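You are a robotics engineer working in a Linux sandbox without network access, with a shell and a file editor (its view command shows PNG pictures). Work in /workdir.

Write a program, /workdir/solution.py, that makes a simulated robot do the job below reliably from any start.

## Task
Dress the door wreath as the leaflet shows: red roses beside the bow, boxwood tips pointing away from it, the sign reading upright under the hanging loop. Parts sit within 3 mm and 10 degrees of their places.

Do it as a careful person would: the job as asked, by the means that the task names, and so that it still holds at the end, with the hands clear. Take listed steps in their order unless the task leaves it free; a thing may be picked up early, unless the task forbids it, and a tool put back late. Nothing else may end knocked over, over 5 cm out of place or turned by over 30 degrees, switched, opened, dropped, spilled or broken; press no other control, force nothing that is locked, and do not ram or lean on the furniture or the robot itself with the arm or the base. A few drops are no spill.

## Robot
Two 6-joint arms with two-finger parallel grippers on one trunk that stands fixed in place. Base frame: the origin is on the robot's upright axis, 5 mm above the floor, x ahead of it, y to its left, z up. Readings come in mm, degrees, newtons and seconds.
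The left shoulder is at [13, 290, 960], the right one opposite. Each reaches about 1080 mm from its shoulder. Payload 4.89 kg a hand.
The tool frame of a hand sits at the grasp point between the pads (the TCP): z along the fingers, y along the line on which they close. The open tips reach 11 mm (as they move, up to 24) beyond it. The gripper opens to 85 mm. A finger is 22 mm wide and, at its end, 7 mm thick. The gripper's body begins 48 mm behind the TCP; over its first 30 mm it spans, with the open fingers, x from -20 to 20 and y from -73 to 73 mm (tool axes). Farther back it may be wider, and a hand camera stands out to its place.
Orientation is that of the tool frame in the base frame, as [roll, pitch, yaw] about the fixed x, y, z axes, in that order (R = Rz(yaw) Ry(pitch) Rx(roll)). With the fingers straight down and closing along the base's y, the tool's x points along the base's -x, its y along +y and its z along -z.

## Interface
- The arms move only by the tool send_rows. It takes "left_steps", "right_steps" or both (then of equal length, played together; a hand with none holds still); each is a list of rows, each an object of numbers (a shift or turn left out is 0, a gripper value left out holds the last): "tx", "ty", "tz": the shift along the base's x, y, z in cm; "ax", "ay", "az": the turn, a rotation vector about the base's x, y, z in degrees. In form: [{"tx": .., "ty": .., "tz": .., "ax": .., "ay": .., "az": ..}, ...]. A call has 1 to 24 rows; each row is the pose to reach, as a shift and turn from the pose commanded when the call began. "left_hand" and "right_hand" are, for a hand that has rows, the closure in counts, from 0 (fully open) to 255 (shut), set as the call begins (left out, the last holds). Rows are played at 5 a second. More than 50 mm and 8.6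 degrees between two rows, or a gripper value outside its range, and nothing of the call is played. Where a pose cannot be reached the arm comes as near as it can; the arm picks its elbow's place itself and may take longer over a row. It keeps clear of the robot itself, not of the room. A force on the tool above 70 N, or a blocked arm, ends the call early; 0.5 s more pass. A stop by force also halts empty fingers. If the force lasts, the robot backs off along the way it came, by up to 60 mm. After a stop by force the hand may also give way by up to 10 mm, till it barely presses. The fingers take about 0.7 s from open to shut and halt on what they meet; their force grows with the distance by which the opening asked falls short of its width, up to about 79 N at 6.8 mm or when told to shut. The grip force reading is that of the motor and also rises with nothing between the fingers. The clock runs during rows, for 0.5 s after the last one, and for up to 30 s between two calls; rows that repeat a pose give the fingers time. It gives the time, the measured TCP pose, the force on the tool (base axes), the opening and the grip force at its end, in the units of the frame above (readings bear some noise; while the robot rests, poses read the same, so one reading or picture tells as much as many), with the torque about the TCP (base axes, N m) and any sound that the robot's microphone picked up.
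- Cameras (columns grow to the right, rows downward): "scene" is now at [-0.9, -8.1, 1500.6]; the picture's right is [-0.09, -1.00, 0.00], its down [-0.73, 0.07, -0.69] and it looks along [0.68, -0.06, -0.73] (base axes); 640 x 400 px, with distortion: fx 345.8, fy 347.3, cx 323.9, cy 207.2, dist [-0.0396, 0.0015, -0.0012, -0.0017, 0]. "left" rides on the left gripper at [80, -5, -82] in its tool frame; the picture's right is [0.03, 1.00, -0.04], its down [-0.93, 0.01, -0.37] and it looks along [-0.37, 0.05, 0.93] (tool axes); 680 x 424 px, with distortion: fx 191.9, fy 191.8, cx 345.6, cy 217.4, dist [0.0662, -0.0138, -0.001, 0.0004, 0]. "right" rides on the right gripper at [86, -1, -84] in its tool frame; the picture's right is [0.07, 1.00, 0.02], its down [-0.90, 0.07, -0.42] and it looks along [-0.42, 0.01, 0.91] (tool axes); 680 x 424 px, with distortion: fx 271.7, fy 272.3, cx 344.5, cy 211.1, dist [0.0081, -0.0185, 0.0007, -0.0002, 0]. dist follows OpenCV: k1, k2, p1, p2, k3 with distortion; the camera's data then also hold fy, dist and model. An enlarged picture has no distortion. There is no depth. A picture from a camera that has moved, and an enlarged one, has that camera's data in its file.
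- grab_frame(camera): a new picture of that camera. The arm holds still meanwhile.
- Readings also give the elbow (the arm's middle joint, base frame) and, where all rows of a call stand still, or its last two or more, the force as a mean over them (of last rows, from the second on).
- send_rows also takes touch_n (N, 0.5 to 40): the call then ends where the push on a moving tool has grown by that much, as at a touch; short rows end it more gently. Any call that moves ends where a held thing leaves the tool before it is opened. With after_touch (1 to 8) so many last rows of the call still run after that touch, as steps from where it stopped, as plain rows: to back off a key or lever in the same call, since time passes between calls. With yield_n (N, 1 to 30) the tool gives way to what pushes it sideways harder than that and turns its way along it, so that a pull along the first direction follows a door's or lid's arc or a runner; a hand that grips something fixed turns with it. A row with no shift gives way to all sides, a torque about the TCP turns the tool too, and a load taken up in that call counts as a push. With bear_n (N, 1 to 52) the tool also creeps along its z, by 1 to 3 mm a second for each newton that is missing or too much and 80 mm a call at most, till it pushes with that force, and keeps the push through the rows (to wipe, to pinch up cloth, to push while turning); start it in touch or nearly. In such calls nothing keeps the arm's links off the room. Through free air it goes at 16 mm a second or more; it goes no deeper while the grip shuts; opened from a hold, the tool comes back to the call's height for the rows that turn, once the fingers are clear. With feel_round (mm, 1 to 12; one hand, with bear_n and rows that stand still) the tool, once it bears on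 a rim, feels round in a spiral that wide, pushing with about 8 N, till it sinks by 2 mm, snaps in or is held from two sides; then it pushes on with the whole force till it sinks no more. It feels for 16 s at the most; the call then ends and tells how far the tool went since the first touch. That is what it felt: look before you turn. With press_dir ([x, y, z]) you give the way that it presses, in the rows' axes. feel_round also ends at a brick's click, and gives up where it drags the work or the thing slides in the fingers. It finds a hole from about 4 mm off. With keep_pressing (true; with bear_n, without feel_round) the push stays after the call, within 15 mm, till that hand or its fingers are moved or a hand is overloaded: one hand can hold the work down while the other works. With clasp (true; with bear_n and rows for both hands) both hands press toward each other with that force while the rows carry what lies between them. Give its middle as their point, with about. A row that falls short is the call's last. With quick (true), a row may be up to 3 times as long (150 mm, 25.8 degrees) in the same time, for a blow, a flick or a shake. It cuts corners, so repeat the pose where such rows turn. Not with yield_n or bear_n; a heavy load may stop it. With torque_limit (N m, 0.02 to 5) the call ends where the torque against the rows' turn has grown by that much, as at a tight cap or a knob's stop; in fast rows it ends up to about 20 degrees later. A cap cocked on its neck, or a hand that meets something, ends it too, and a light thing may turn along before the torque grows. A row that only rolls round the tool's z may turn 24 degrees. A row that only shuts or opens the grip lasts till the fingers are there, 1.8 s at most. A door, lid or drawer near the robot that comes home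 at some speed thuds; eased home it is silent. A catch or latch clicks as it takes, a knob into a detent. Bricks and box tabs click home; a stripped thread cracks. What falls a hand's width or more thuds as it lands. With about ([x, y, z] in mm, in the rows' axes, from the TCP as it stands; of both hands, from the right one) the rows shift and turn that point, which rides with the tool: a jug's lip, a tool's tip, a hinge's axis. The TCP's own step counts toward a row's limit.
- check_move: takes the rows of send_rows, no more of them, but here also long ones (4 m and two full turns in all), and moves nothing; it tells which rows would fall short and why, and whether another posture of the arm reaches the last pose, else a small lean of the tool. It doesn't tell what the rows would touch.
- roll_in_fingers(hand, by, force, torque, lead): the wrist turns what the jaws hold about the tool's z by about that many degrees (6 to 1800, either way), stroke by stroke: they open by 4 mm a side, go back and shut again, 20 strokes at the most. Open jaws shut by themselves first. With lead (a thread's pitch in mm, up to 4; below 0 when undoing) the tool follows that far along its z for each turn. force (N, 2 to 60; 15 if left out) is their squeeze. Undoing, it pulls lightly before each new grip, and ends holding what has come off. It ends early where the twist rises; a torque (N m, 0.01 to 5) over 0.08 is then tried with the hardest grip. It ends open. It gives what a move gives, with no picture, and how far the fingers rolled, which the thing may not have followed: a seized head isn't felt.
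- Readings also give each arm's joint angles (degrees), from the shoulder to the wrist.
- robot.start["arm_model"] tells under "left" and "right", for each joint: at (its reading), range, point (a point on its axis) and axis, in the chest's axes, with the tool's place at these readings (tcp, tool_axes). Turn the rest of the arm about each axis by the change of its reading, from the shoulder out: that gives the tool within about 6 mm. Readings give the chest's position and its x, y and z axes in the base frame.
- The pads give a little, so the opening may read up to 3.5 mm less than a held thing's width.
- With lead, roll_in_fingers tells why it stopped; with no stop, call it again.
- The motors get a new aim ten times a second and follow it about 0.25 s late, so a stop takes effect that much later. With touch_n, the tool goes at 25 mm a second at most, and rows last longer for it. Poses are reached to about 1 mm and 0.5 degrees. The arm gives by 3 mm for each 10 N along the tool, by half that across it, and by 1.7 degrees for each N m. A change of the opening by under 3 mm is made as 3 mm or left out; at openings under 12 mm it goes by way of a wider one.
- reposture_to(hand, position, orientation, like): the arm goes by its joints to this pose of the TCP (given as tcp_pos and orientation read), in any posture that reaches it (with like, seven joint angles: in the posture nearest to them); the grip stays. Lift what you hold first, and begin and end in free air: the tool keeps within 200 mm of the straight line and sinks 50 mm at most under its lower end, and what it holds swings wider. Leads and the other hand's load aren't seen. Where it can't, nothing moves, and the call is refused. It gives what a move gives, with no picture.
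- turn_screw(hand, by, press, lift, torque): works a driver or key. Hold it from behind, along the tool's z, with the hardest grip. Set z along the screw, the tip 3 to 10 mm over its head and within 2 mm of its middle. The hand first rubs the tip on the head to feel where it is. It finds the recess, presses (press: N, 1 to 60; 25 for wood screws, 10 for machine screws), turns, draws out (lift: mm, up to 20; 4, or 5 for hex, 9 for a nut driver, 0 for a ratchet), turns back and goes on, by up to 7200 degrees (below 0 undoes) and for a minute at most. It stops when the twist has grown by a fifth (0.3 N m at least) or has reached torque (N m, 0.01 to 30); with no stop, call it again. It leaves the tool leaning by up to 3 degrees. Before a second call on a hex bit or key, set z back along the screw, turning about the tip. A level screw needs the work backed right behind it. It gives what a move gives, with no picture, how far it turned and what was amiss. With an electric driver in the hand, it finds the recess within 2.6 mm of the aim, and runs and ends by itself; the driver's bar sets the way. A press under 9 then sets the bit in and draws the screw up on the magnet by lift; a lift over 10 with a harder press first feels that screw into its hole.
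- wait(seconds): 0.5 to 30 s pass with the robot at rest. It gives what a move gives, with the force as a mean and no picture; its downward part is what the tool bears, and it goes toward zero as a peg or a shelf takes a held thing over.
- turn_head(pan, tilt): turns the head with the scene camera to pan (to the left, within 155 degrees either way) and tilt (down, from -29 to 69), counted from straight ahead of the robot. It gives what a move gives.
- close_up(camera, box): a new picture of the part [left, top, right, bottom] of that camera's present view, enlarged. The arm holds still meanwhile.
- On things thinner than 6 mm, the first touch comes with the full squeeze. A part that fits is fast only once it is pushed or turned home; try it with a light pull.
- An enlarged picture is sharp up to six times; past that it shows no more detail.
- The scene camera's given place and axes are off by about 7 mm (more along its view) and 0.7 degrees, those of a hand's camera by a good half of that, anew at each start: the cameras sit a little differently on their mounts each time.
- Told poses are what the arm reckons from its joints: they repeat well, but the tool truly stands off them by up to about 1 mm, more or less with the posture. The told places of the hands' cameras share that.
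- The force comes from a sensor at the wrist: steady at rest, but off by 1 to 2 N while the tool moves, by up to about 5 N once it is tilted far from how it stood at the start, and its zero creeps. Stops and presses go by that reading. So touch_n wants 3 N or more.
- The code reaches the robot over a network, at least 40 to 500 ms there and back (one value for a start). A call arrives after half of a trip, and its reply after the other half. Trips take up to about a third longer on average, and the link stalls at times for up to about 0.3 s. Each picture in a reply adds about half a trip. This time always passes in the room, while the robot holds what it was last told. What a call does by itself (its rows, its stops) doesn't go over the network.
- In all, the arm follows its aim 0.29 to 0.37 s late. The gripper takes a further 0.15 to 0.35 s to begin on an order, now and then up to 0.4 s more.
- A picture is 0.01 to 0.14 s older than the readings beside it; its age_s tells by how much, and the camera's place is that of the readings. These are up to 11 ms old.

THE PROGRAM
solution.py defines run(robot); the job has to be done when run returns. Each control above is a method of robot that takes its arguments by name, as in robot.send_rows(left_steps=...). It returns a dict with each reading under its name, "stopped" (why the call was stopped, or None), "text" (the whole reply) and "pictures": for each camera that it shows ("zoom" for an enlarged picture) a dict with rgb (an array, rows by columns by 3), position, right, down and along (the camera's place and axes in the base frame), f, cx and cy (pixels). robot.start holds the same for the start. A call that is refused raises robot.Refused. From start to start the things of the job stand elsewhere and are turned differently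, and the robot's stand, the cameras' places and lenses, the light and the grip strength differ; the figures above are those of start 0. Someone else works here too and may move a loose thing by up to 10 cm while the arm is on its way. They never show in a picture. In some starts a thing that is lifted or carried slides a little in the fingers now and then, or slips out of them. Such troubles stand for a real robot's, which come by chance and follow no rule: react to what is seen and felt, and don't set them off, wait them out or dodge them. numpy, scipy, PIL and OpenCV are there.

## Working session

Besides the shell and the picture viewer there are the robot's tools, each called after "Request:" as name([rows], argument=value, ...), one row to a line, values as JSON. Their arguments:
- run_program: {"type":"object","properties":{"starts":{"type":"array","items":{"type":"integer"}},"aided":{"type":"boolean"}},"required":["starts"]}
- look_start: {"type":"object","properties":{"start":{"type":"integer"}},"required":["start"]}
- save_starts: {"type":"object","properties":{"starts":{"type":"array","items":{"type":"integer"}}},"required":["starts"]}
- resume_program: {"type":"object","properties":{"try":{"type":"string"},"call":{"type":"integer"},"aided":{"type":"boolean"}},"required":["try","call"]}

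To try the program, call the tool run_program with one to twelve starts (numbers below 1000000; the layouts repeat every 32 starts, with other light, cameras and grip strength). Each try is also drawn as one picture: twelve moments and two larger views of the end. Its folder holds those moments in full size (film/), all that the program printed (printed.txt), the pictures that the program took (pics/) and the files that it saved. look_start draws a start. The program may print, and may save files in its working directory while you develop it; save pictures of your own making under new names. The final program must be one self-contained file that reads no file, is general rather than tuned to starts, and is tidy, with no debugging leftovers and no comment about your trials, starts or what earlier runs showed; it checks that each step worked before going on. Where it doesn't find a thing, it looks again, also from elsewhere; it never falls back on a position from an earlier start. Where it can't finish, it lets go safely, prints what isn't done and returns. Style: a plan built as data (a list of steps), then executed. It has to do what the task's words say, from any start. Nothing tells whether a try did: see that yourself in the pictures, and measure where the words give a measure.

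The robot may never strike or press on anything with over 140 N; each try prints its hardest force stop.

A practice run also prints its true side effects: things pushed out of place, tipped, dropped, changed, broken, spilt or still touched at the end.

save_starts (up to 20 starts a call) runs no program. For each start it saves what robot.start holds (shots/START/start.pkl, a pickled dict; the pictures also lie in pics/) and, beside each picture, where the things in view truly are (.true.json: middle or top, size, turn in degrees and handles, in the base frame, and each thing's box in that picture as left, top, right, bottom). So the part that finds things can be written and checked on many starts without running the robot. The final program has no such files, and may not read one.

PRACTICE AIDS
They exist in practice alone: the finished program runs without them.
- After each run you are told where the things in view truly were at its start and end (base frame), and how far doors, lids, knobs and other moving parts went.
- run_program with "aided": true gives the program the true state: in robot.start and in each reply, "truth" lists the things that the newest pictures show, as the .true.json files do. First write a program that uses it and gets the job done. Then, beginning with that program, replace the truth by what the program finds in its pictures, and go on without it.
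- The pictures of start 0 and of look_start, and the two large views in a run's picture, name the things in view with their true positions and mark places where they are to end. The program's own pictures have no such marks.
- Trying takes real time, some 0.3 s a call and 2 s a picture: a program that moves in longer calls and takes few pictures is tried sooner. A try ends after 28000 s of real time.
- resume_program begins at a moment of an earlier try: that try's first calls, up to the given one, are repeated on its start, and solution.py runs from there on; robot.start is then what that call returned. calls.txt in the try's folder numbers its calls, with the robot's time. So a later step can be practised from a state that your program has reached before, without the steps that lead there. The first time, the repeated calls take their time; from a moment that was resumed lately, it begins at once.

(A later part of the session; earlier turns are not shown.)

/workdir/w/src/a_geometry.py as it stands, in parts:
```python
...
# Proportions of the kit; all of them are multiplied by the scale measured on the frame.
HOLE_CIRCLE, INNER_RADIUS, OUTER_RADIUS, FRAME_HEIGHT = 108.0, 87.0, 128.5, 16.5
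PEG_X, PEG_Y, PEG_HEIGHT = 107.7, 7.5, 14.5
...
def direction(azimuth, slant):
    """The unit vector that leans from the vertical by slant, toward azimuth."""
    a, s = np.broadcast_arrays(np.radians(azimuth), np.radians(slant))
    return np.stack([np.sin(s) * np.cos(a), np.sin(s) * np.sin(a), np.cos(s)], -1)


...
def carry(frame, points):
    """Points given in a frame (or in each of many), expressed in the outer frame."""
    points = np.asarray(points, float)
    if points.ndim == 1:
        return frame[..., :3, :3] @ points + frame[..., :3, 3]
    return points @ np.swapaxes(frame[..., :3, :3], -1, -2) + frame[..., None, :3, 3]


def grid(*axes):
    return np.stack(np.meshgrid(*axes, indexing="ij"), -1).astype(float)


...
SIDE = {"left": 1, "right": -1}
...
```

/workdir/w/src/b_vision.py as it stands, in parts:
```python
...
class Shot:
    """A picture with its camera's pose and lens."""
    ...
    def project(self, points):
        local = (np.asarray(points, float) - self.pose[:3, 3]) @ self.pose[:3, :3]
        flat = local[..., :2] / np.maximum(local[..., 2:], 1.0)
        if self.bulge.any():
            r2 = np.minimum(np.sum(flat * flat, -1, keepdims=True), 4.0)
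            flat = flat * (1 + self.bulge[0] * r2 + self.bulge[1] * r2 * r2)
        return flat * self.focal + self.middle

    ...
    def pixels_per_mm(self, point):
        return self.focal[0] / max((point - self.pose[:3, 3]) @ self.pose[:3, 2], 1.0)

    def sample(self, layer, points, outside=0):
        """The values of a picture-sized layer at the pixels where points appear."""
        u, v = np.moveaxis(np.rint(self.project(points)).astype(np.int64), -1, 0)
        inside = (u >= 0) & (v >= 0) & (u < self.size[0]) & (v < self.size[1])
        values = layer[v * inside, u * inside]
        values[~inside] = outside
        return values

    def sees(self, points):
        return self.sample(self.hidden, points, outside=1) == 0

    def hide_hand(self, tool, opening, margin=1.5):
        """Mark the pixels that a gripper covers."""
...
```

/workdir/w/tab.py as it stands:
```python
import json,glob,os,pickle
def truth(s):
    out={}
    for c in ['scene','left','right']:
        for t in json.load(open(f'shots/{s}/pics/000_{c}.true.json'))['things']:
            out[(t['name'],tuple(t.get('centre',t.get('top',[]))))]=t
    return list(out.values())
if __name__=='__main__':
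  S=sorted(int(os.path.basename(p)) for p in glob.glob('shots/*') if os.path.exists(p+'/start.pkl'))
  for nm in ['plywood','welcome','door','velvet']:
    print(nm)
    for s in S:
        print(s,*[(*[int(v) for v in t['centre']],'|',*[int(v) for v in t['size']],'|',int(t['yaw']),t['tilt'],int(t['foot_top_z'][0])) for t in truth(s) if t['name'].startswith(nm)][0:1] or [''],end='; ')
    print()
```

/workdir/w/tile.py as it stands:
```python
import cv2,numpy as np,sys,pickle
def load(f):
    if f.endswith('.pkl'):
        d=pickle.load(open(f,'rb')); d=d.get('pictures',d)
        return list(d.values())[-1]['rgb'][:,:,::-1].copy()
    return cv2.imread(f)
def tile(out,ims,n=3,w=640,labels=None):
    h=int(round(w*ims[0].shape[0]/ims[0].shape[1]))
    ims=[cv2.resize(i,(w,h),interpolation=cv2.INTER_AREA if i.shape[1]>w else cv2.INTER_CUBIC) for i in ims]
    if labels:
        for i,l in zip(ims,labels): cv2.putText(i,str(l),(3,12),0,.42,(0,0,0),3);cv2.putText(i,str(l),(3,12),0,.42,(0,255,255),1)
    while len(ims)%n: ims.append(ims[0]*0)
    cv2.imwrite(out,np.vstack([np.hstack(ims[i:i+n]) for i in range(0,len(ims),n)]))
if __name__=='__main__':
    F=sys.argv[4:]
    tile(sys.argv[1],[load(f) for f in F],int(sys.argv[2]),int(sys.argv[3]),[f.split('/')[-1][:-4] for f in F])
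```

```bash
cd /workdir; sed -i 's/108.0, 87.0, 128.5, 16.5/108.0, 87.0, 128.5, 17.0/' w/src/a_geometry.py
cat > w/data.py <<'E'
import sys,glob,pickle,time,os; sys.path.insert(0,'/workdir/w')
for _f in sorted(glob.glob('/workdir/w/src/*.py')): exec(compile(open(_f).read(),_f,'exec'))
from tile import tile
from tab import truth as start_truth
np.set_printoptions(precision=1,suppress=True,linewidth=170)
def load(f):
    d=pickle.load(open(f,'rb')); T=d['told']
    s=Shot(d['camera'],dict(rgb=cv2.imdecode(d['png'],1),right=T[:3,0],down=T[:3,1],along=T[:3,2],position=T[:3,3],f=d['focal'][0],cx=d['middle'][0],cy=d['middle'][1]))
    s.pose=d['pose']; s.d=d; s.file=f; s.hide_hand(d['tools'][d['camera']],d['opening'][d['camera']])
    if d.get('white') is not None: s.white=d['white']
    return s
def shots(run): return [load(f) for f in sorted(glob.glob(run+'/s[0-9]*.pkl'))]
def groups(S):
    G={}
    for s in S: G.setdefault((s.d['tag'],tuple(np.round(s.d['target']))),[]).append(s)
    return G
RUNS=sorted(glob.glob('/workdir/runs/009_*')+glob.glob('/workdir/runs/010_*'))
def crop(s,P,r,im=None,n=200):
    im=s.rgb if im is None else im
    u=s.project(P); k=2*r*s.pixels_per_mm(P)/n
    return cv2.warpAffine(im,np.array([[k,0,u[0]-k*n/2],[0,k,u[1]-k*n/2]]),(n,n),flags=cv2.WARP_INVERSE_MAP|cv2.INTER_LINEAR)[...,::-1].copy()
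E
python3 - <<'E'
import sys; sys.path.insert(0,'w')
from data import *
ims=[];lab=[]
for r in RUNS:
    S=[s for s in shots(r) if s.d['tag']=='survey']
    ims.append(S[3 if len(ims)%3 else 1].rgb[...,::-1].copy()); lab.append(r[-7:])
tile('w/a.png',ims,4,480,lab)
E
```

```text
(no output)
```

View /workdir/w/a.png

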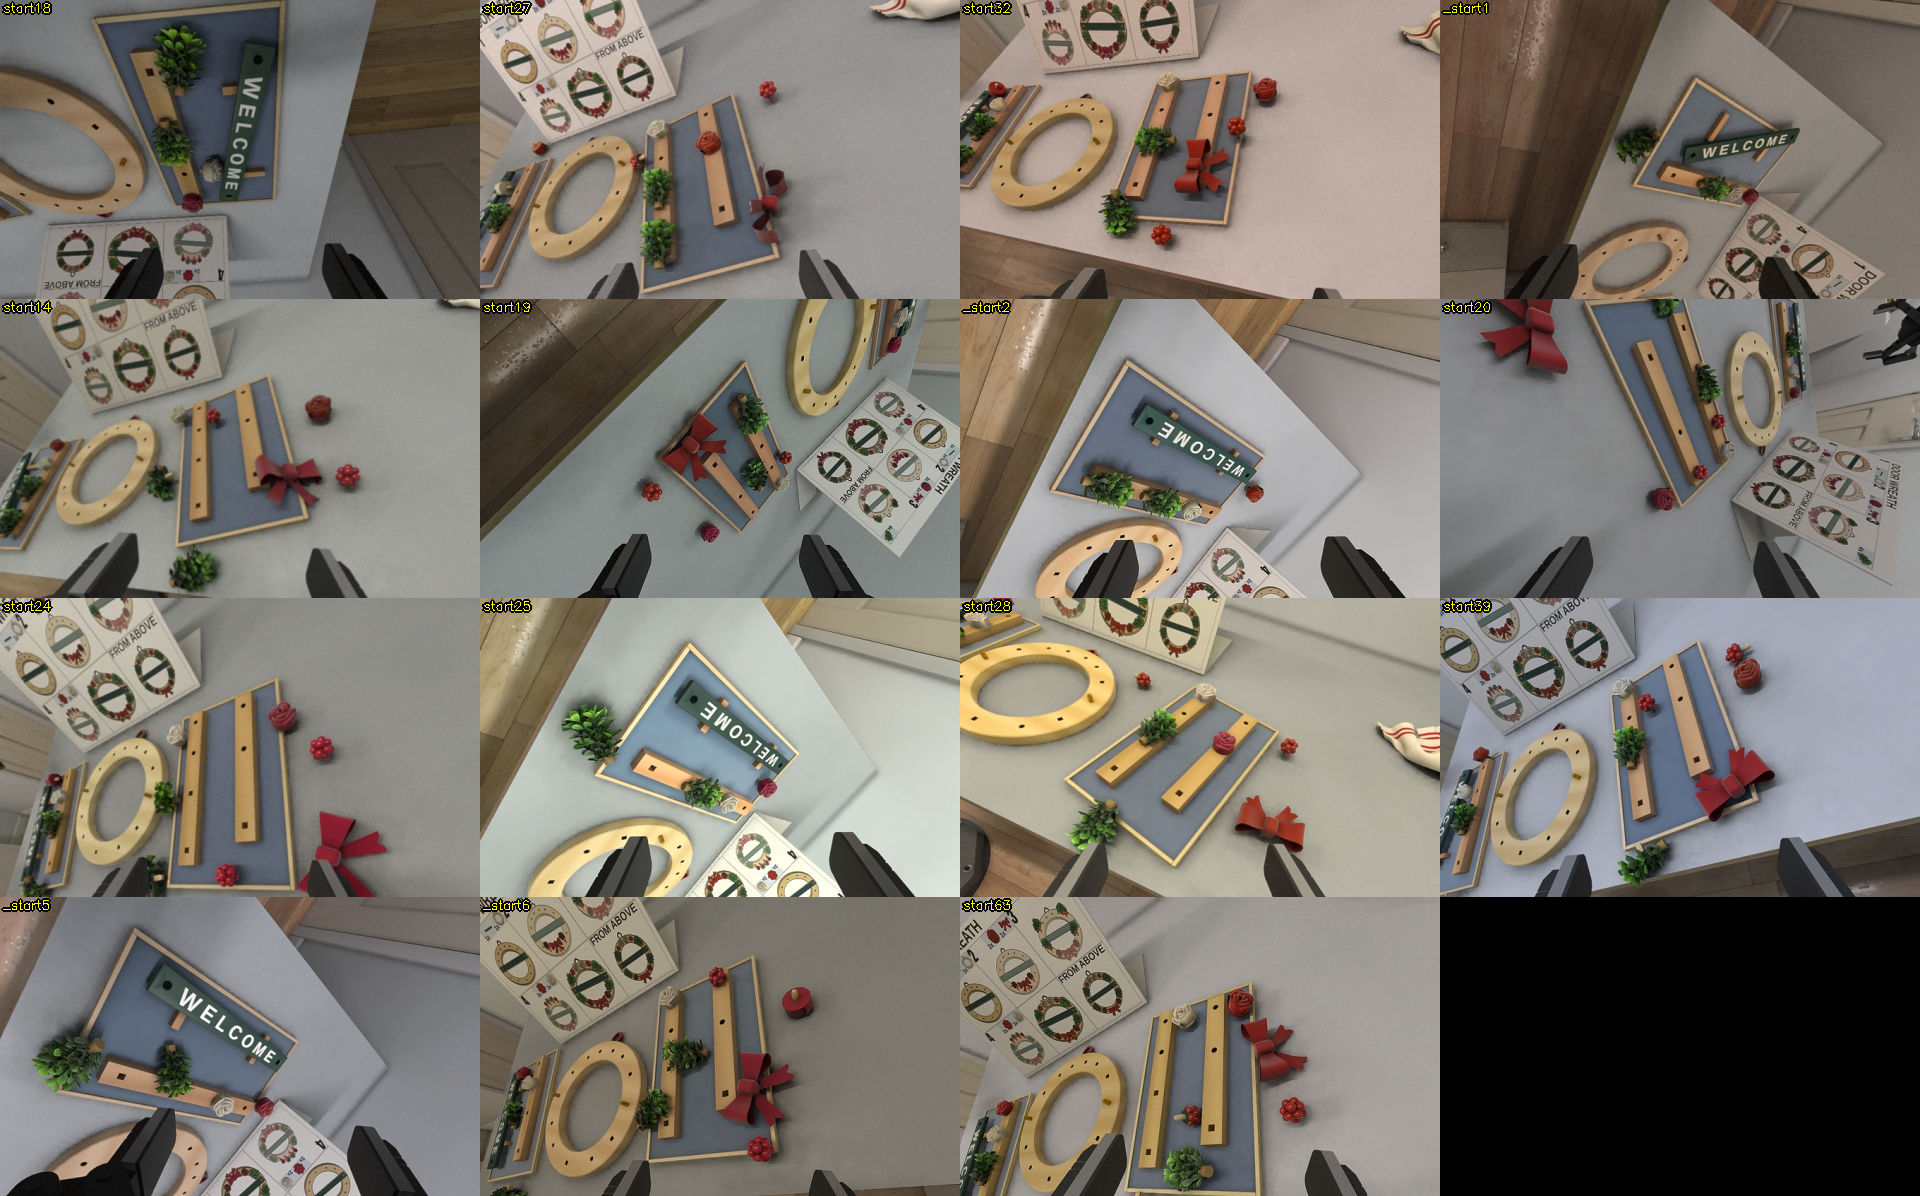

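```bash
cd /workdir; cat > w/t_col.py <<'E'
import sys; sys.path.insert(0,'w')
from data import *
def white(S,cam):
    F,k=S[-1].d['frame']; P=carry(F,grid(np.arange(-40,41,4),np.arange(-40,41,4),[-17]).reshape(-1,3))
    c=np.vstack([s.sample(s.smooth,P)[s.sees(P)] for s in S if s.d['tag']=='calibrate' and s.camera==cam])
    return np.median(c/c[:,1:2],0),np.median(c[:,1])
if __name__=='__main__':
  ims=[]
  for r in RUNS:
    S=shots(r); W={c:white(S,c) for c in SIDE}
    def hs(s,P):
        c=s.sample(s.smooth,P)[s.sees(P)]/W[s.camera][0]; h=cv2.cvtColor(c[None].astype(np.float32),cv2.COLOR_RGB2HSV)[0]; h[:,0]=(h[:,0]+90)%360-90; h[:,1]*=100; return h
    o=f"{r[-2:]} {(W['left'][0][::2]*100).astype(int)}{(W['right'][0][::2]*100).astype(int)}{int(W['left'][1])}"
    G=groups(S); done=set()
    for (tag,P),g in sorted(G.items()):
        if tag[:3] in('cre','red','ber','vel','box') and tag not in done:
            done.add(tag)
            H=np.vstack([hs(s,np.array(P)+np.random.randn(300,3)*3) for s in g]); q=np.percentile(H,[8,92],axis=0).astype(int)
            o+=f" {tag[:3]} {q[0,0]}:{q[1,0]}/{q[0,1]}:{q[1,1]}"
            if tag[:3]=='cre':
                for s in g[1::2][:2]+g[:2-len(g[1::2])]:
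                    im=s.smooth/W[s.camera][0]; ims.append(crop(s,np.array(P),40,np.clip(im*170/W[s.camera][1],0,255).astype(np.uint8)))
                    w=(im[...,0]-im[...,2])/(im[...,0]+im[...,2]+10); ims.append(crop(s,np.array(P),40,cv2.applyColorMap(np.clip(w*1000+50,0,255).astype(np.uint8),cv2.COLORMAP_JET)[...,::-1]))
    F,k=S[-1].d['frame']; H=np.vstack([hs(s,carry(F,direction(np.arange(360),90)*120*k)) for s in S[4:12]]); q=np.percentile(H,[8,92],axis=0).astype(int)
    print(o,f"ring {q[0,0]}:{q[1,0]}/{q[0,1]}:{q[1,1]}")
  tile('w/a.png',ims,12,160)
E
python3 w/t_col.py
```

```text
18 [99 99][ 96 101]130 ber -12:-8/70:97 box 87:95/33:79 cre 33:41/14:23 red -10:-8/46:77 vel -14:0/34:78 ring 28:31/12:41
27 [100  98][102  96]116 ber 1:119/18:82 box 93:101/31:71 cre 41:46/17:25 red 9:41/41:88 vel -3:219/12:73 ring 33:36/22:39
32 [115  90][110  93]160 ber 1:9/77:98 box 90:100/32:68 cre 43:48/20:30 red 3:36/44:87 vel 6:219/13:83 ring 40:43/22:39
t1 [106  92][104  94]114 ber 0:3/67:96 box 90:100/34:76 cre 32:35/16:24 red -13:-11/52:81 vel -1:21/3:70 ring 26:30/16:34
14 [101  89][99 94]167 ber -3:0/57:90 box 89:99/23:56 cre 40:46/13:19 red 7:9/47:81 vel -9:225/18:66 ring 34:37/26:36
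19 [94 95][94 96]159 ber 3:5/66:96 box 94:102/38:66 cre 28:33/16:22 red -14:-11/51:83 vel 1:220/18:74 ring 36:39/32:44
t2 [100 100][101  97]162 ber 2:4/67:96 box 91:98/22:55 cre 40:45/19:50 red 7:9/66:88 vel 0:18/3:64 ring 30:33/33:42
20 [ 99 100][99 99]139 ber 0:2/63:93 box 92:108/24:68 cre 35:39/12:18 red -9:-7/41:73 vel -16:0/2:67 ring 38:40/27:34
24 [100  94][101  94]151 ber -8:-5/67:97 box 88:99/27:74 cre 31:37/10:15 red -7:0/47:70 vel -15:11/4:73 ring 40:43/26:33
25 [96 95][94 95]177 ber 9:121/19:47 box 95:104/21:57 cre 32:37/14:19 red -14:-13/48:80 vel -41:-1/3:65 ring 36:38/31:39
28 [105  90][102  89]151 ber 6:103/22:95 box 93:100/25:57 cre 31:35/13:21 red -9:-7/46:75 vel 3:12/5:74 ring 36:43/1:48
39 [100 104][ 96 106]161 ber 0:123/23:93 box 94:104/28:73 cre 41:46/13:18 red 7:9/47:82 vel -8:234/14:70 ring 36:38/31:40
t5 [ 99 103][ 97 102]144 ber 10:113/18:43 box 91:100/25:71 cre 37:42/15:21 red -3:0/44:75 vel -8:220/14:69 ring 26:30/12:34
t6 [107  92][104  89]125 ber -6:-3/64:93 box 87:101/22:64 cre 36:41/12:21 red -6:34/31:75 vel -10:31/12:68 ring 23:38/1:39
63 [103  94][103  95]150 ber 14:116/19:47 box 90:106/25:74 cre 44:47/18:27 red 1:4/61:82 vel 0:6/7:73 ring 39:41/35:47
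```

View /workdir/w/a.png

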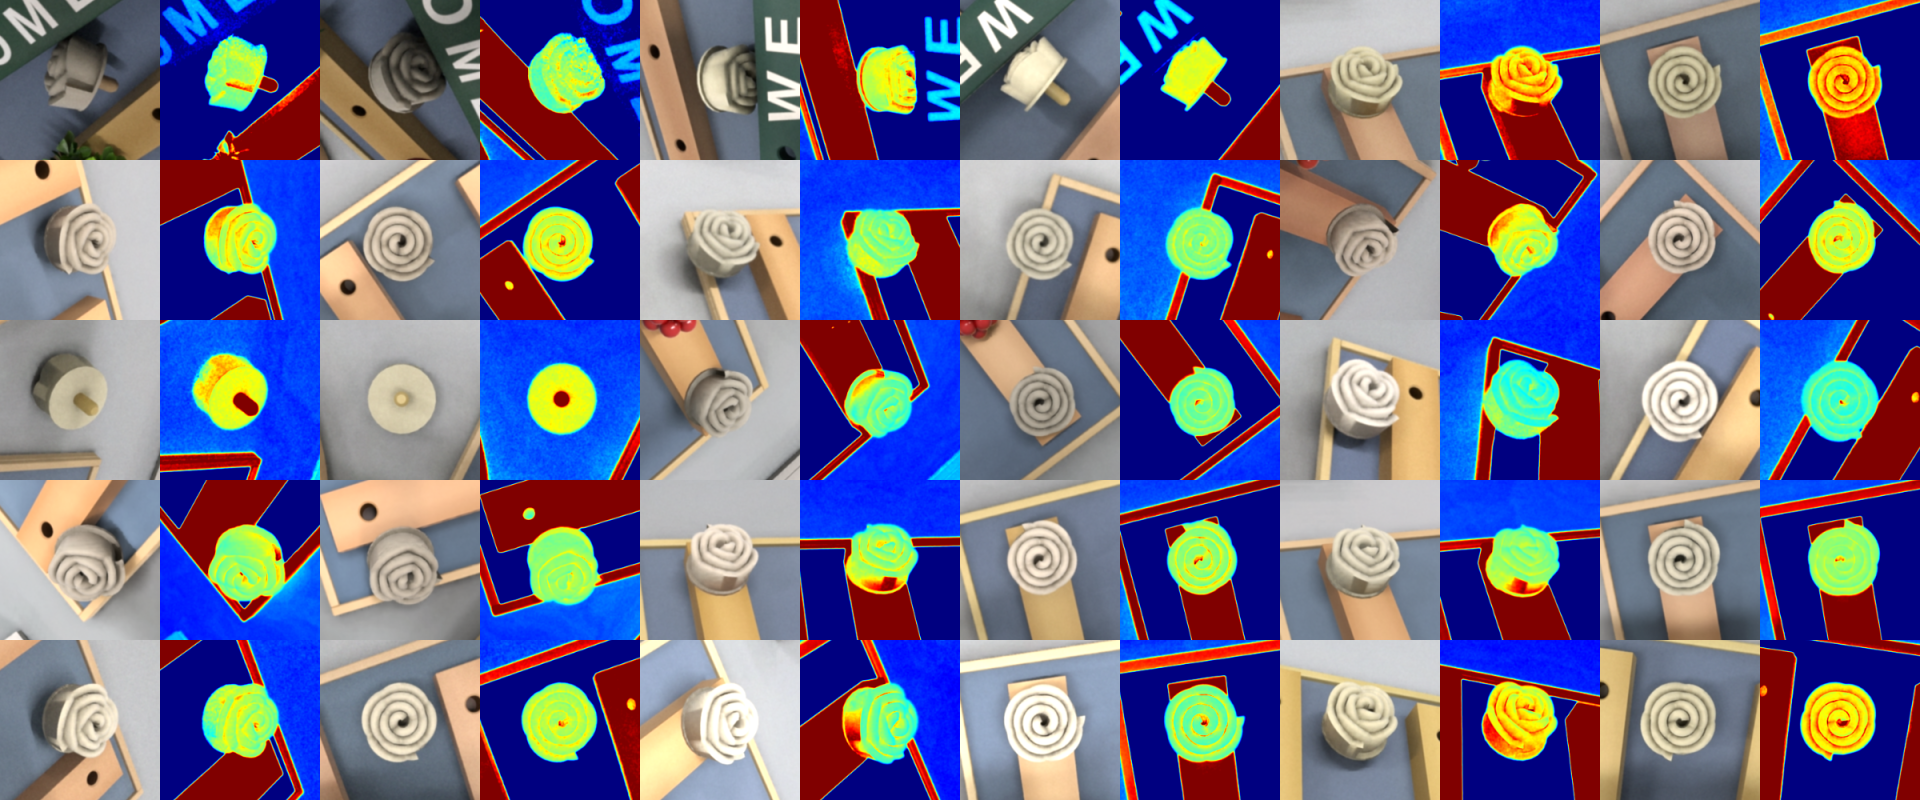

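```bash
cd /workdir; ls -la w w/src; cat w/build.sh; cat w/src/a_geometry.py
```

```text
w:
total 6492
drwxr-xr-x 3 agent agent    4096 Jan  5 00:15 .
drwxr-xr-x 8 agent agent    4096 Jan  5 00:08 ..
-rw-r--r-- 1 agent agent 1897092 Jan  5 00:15 a.png
-rw-r--r-- 1 agent agent 2310697 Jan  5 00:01 b.png
-rwxr-xr-x 1 agent agent     186 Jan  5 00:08 build.sh
-rw-r--r-- 1 agent agent    1212 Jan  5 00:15 data.py
-rw-r--r-- 1 agent agent    1903 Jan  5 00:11 dev_collect.py
-rw-r--r-- 1 agent agent    1284 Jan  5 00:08 devbase.py
-rw-r--r-- 1 agent agent    2178 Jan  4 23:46 lib0.py
-rw-r--r-- 1 agent agent    5227 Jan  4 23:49 lib1.py
-rw-r--r-- 1 agent agent 2351889 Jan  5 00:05 m1.png
-rw-r--r-- 1 agent agent    2343 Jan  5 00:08 mock0.py
-rw-r--r-- 1 agent agent     364 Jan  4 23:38 mont.py
-rw-r--r-- 1 agent agent    3066 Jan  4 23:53 ring0.py
-rw-r--r-- 1 agent agent    2911 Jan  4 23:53 ring1.py
drwxr-xr-x 2 agent agent    4096 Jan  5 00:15 src
-rw-r--r-- 1 agent agent    1753 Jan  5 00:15 t_col.py
-rw-r--r-- 1 agent agent    1111 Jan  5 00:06 t_ring.py
-rw-r--r-- 1 agent agent     697 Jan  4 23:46 tab.py
-rw-r--r-- 1 agent agent     545 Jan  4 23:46 tab2.py
-rw-r--r-- 1 agent agent     849 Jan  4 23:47 tile.py

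w/src:
total 52
drwxr-xr-x 2 agent agent  4096 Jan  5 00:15 .
drwxr-xr-x 3 agent agent  4096 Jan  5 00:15 ..
-rw-r--r-- 1 agent agent  9680 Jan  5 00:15 a_geometry.py
-rw-r--r-- 1 agent agent 12227 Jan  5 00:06 b_vision.py
-rw-r--r-- 1 agent agent 13539 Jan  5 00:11 d_motion.py
-rw-r--r-- 1 agent agent  3049 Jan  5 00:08 f_job.py
#!/bin/bash
cd /workdir
if [ -n "$1" ]; then cat w/src/*.py w/devbase.py "$@" > solution.py; else cat w/src/*.py > solution.py; fi
python3 -m py_compile solution.py && wc -l solution.py
"""Dress the door wreath as its leaflet shows.

The hand cameras are first calibrated on the holes of the wreath frame. Each part is then found
from several sides, picked up, measured in the fingers by the other hand's camera and lowered
into its place by feel. A pick that lies too far over is first laid down more upright.
Lengths are in mm, angles in degrees, poses are 4 x 4 matrices.
"""
from dataclasses import dataclass
from functools import cached_property, lru_cache
from itertools import product

import cv2
import numpy as np
from scipy import ndimage
from scipy.optimize import least_squares
from scipy.spatial import cKDTree
from scipy.spatial.transform import Rotation

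# ------------------------------------------------------------------------------------ the plan


@dataclass(frozen=True)
class Seat:
    """A hole of the frame: its angle from the frame's x axis (y points to the hanging loop),
    the kind of pick it takes and, for a square hole, the turn of that pick."""
    name: str
    kind: str
    angle: float
    turn: float = None


PLAN = [
    {"do": "find_frame", "says": "find the wreath frame"},
    {"do": "find_leaflet", "says": "find the leaflet's stand"},
    {"do": "calibrate", "says": "calibrate the hand cameras"},
    {"do": "fit_sign", "says": "put the sign on its pegs"},
    {"do": "fit_picks", "says": "fit the bow and the red roses", "seats": [
        Seat("bow", "bow", 270.0, 0.0),
        Seat("left red rose", "red", 234.65),
        Seat("right red rose", "red", 305.35)]},
    {"do": "fit_picks", "says": "fit the boxwood", "seats": [
        Seat("lower left boxwood", "boxwood", 207.5, 117.5),
        Seat("upper left boxwood", "boxwood", 146.5, 56.5),
        Seat("lower right boxwood", "boxwood", 332.5, 62.5),
        Seat("upper right boxwood", "boxwood", 33.5, 123.5)]},
    {"do": "fit_picks", "says": "fit the berries and the cream roses", "seats": [
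        Seat("left berries", "berry", 120.0),
        Seat("right berries", "berry", 60.0),
        Seat("left cream rose", "cream", 100.7),
        Seat("right cream rose", "cream", 79.3)]},
    {"do": "check_wreath", "says": "check the finished wreath"},
]
SEATS = [seat for step in PLAN for seat in step.get("seats", [])]

# Proportions of the kit; all of them are multiplied by the scale measured on the frame.
HOLE_CIRCLE, INNER_RADIUS, OUTER_RADIUS, FRAME_HEIGHT = 108.0, 87.0, 128.5, 17.0
PEG_X, PEG_Y, PEG_HEIGHT = 107.7, 7.5, 14.5
SIGN_LENGTH, SIGN_WIDTH, SIGN_THICKNESS = 243.0, 31.3, 8.0
STEM_LENGTH, STEM_WIDTH = 13.0, 6.3
RAIL_HEIGHT, CLUTTER_HEIGHT = 22.5, 55.0


class Setback(Exception):
    """A move or a measurement did not work out; the step may be tried anew."""


# ------------------------------------------------------------------------------------ geometry

UP = np.array([0.0, 0.0, 1.0])
TOOL_DOWN = np.diag([-1.0, 1.0, -1.0])
inv = np.linalg.inv


def norm(v):
    return np.linalg.norm(v, axis=-1)


def unit(v):
    v = np.asarray(v, float)
    return v / np.maximum(norm(v), 1e-9)[..., None]


def rot(axes, angles):
    angles = np.asarray(angles, float)
    if len(axes) == 1 and angles.ndim == 1:
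        angles = angles[:, None]
    return Rotation.from_euler(axes, angles, degrees=True).as_matrix()


def turn(vector):
    return Rotation.from_rotvec(vector, degrees=True).as_matrix()


def turn_between(a, b):
    """The rotation vector, in the outer frame, that takes pose a to pose b."""
    change = b[..., :3, :3] @ np.swapaxes(a[..., :3, :3], -1, -2)
    return Rotation.from_matrix(change).as_rotvec(degrees=True)


def angle_between(a, b):
    return np.degrees(np.arccos(np.clip(np.sum(unit(a) * unit(b), -1), -1, 1)))


def heading(v):
    return np.degrees(np.arctan2(v[..., 1], v[..., 0]))


def direction(azimuth, slant):
    """The unit vector that leans from the vertical by slant, toward azimuth."""
    a, s = np.broadcast_arrays(np.radians(azimuth), np.radians(slant))
    return np.stack([np.sin(s) * np.cos(a), np.sin(s) * np.sin(a), np.cos(s)], -1)


def pose(axes=np.eye(3), at=(0, 0, 0)):
    axes, at = np.asarray(axes, float), np.asarray(at, float)
    out = np.zeros(np.broadcast_shapes(axes.shape[:-2], at.shape[:-1]) + (4, 4))
    out[..., :3, :3], out[..., :3, 3], out[..., 3, 3] = axes, at, 1
    return out


def nudge(v):
    """The pose of a rotation vector followed by a shift."""
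    return pose(turn(v[..., :3]), v[..., 3:6])


def shifted(frame, by):
    return pose(frame[..., :3, :3], frame[..., :3, 3] + by)


def carry(frame, points):
    """Points given in a frame (or in each of many), expressed in the outer frame."""
    points = np.asarray(points, float)
    if points.ndim == 1:
        return frame[..., :3, :3] @ points + frame[..., :3, 3]
    return points @ np.swapaxes(frame[..., :3, :3], -1, -2) + frame[..., None, :3, 3]


def grid(*axes):
    return np.stack(np.meshgrid(*axes, indexing="ij"), -1).astype(float)


def disc(radius):
    size = 2 * int(round(radius)) + 1
    return cv2.getStructuringElement(cv2.MORPH_ELLIPSE, (size, size))


def planar_fit(model, seen, scaled=False):
    """The level pose (and scale) that best lays model points onto seen points."""
    a, b = model[:, 0] + 1j * model[:, 1], seen[:, 0] + 1j * seen[:, 1]
    factor = np.vdot(a - a.mean(), b - b.mean()) / np.vdot(a - a.mean(), a - a.mean())
    if not scaled:
        factor /= abs(factor)
    at = b.mean() - factor * a.mean()
    height = np.mean(seen[:, 2] - model[:, 2])
    return pose(rot("z", np.angle(factor, deg=True)), [at.real, at.imag, height]), abs(factor)


# ------------------------------------------------------------------------------------ the arms

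SIDE = {"left": 1, "right": -1}
OTHER = {"left": "right", "right": "left"}
UPPER_ARM, FOREARM, WRIST_OFFSET, WRIST_LINK, HAND_LENGTH = 425.0, 392.2, 134.0, 100.0, 242.0
FULL_OPENING = 85.0


def shoulder(hand):
    return np.array([60.0, 420.0 * SIDE[hand], 960.0])


def posture(hand, tools):
    """Arm angles (heading, shoulder, elbow, wrist pitch, lean, roll) for tool poses, and whether
    each lies well inside the joints' ranges and away from the singular postures."""
    tools = tools.reshape(-1, 4, 4)
    wrist = tools[:, :3, 3] - HAND_LENGTH * tools[:, :3, 2] - shoulder(hand)
    out = np.maximum(norm(wrist[:, :2]), WRIST_OFFSET + 1)
    swing = heading(wrist) + SIDE[hand] * np.degrees(np.arcsin(WRIST_OFFSET / out))
    m = rot("z", -swing) @ tools[:, :3, :3] @ TOOL_DOWN
    pitch = np.arctan2(m[:, 0, 2], m[:, 2, 2])
    lean = -np.arcsin(np.clip(m[:, 1, 2], -1, 1))
    roll = np.arctan2(m[:, 1, 0], m[:, 1, 1])
    x = np.sqrt(out ** 2 - WRIST_OFFSET ** 2) - WRIST_LINK * np.cos(pitch)
    z = wrist[:, 2] + WRIST_LINK * np.sin(pitch)
    cosine = (x * x + z * z - UPPER_ARM ** 2 - FOREARM ** 2) / (2 * UPPER_ARM * FOREARM)
    elbow = np.arccos(np.clip(cosine, -1, 1))
    lift = np.arctan2(x, z) - np.arctan2(FOREARM * np.sin(elbow),
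                                         UPPER_ARM + FOREARM * np.cos(elbow))
    q = np.column_stack([swing, np.degrees([lift, elbow, pitch, lean, roll]).T])
    fine = ((q[:, 2] > 16) & (q[:, 2] < 152) & (x > 140) & (abs(q[:, 3]) < 80)
            & (abs(q[:, 4]) < 66) & (abs(q[:, 5]) < 171))
    return q, fine


def arm_links(hand, q):
    """Tool poses for arm angles, and balls (middles, radii) that cover the arm's links."""
    ahead, aside = direction(q[:, 0], 90), SIDE[hand] * direction(q[:, 0] - 90, 90)
    root = shoulder(hand) + 0 * ahead
    elbow = root + UPPER_ARM * direction(q[:, 0], q[:, 1])
    cuff = elbow + FOREARM * direction(q[:, 0], q[:, 1] + q[:, 2])
    link = direction(q[:, 0], 90 + q[:, 3])
    bend = cuff + WRIST_OFFSET * aside
    axes = rot("z", q[:, 0]) @ rot("YXZ", q[:, 3:]) @ TOOL_DOWN
    tools = pose(axes, bend + WRIST_LINK * link + HAND_LENGTH * axes[:, :, 2])
    rods = [(root, root + 150 * aside, 75, 2), (root + 138 * aside, elbow + 138 * aside, 65, 5),
            (elbow, cuff, 50, 7), (cuff - 20 * aside, bend, 44, 3),
            (bend - 25 * link, bend + 50 * link, 46, 2)]
    middles = [a + (b - a) * t for a, b, _, n in rods for t in np.linspace(0, 1, n)]
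    return tools, np.stack(middles, 1), np.array([r for _, _, r, n in rods for _ in range(n)])


def tip_reach(opening):
    """How far the fingertips stand beyond the TCP at this opening."""
    return np.sqrt(57.0 ** 2 - (opening / 2 - 6.2) ** 2) - 33.0


def finger_balls(opening):
    tip, half = tip_reach(opening), opening / 2
    one = [(0, half + 4, tip - 9, 13), (0, half + 8, tip - 29, 14), (0, half + 14, tip - 48, 17)]
    return np.array([(x, side * y, z, r) for side in (1, -1) for x, y, z, r in one])


def body_balls(opening):
    """Balls (x, y, z, radius in the tool frame) over the knuckles, palm, wrist and camera."""
    knuckles = [(0, side * y, z, r) for side in (1, -1)
                for y, z, r in [(opening / 4 + 33, -48, 22), (48, -75, 25)]]
    return np.array(knuckles + [(0, 0, -72, 26), (0, 0, -105, 41), (0, 0, -140, 42),
                                (0, 0, -180, 42), (0, 0, -225, 45), (0, 0, -265, 46),
                                (87, 0, -94, 30), (55, 0, -118, 26)], float)


def finger_points(opening):
    """Points on the surface of both fingers, in the tool frame."""
    tip, half = tip_reach(opening), opening / 2
    sections = [(0, 7, 7), (3, 11, 7), (8, 11, 13), (14, 11, 15), (21, 11, 15), (29, 11, 15),
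                (38, 11, 16), (48, 14, 27)]
    return np.array([(x * wide, side * (half + y * thick), tip - back)
                     for back, wide, thick in sections for side in (1, -1)
                     for x, y in product((-1, 0, 1), (0, 0.5, 1)) if back == 0 or x or y != 0.5])
```

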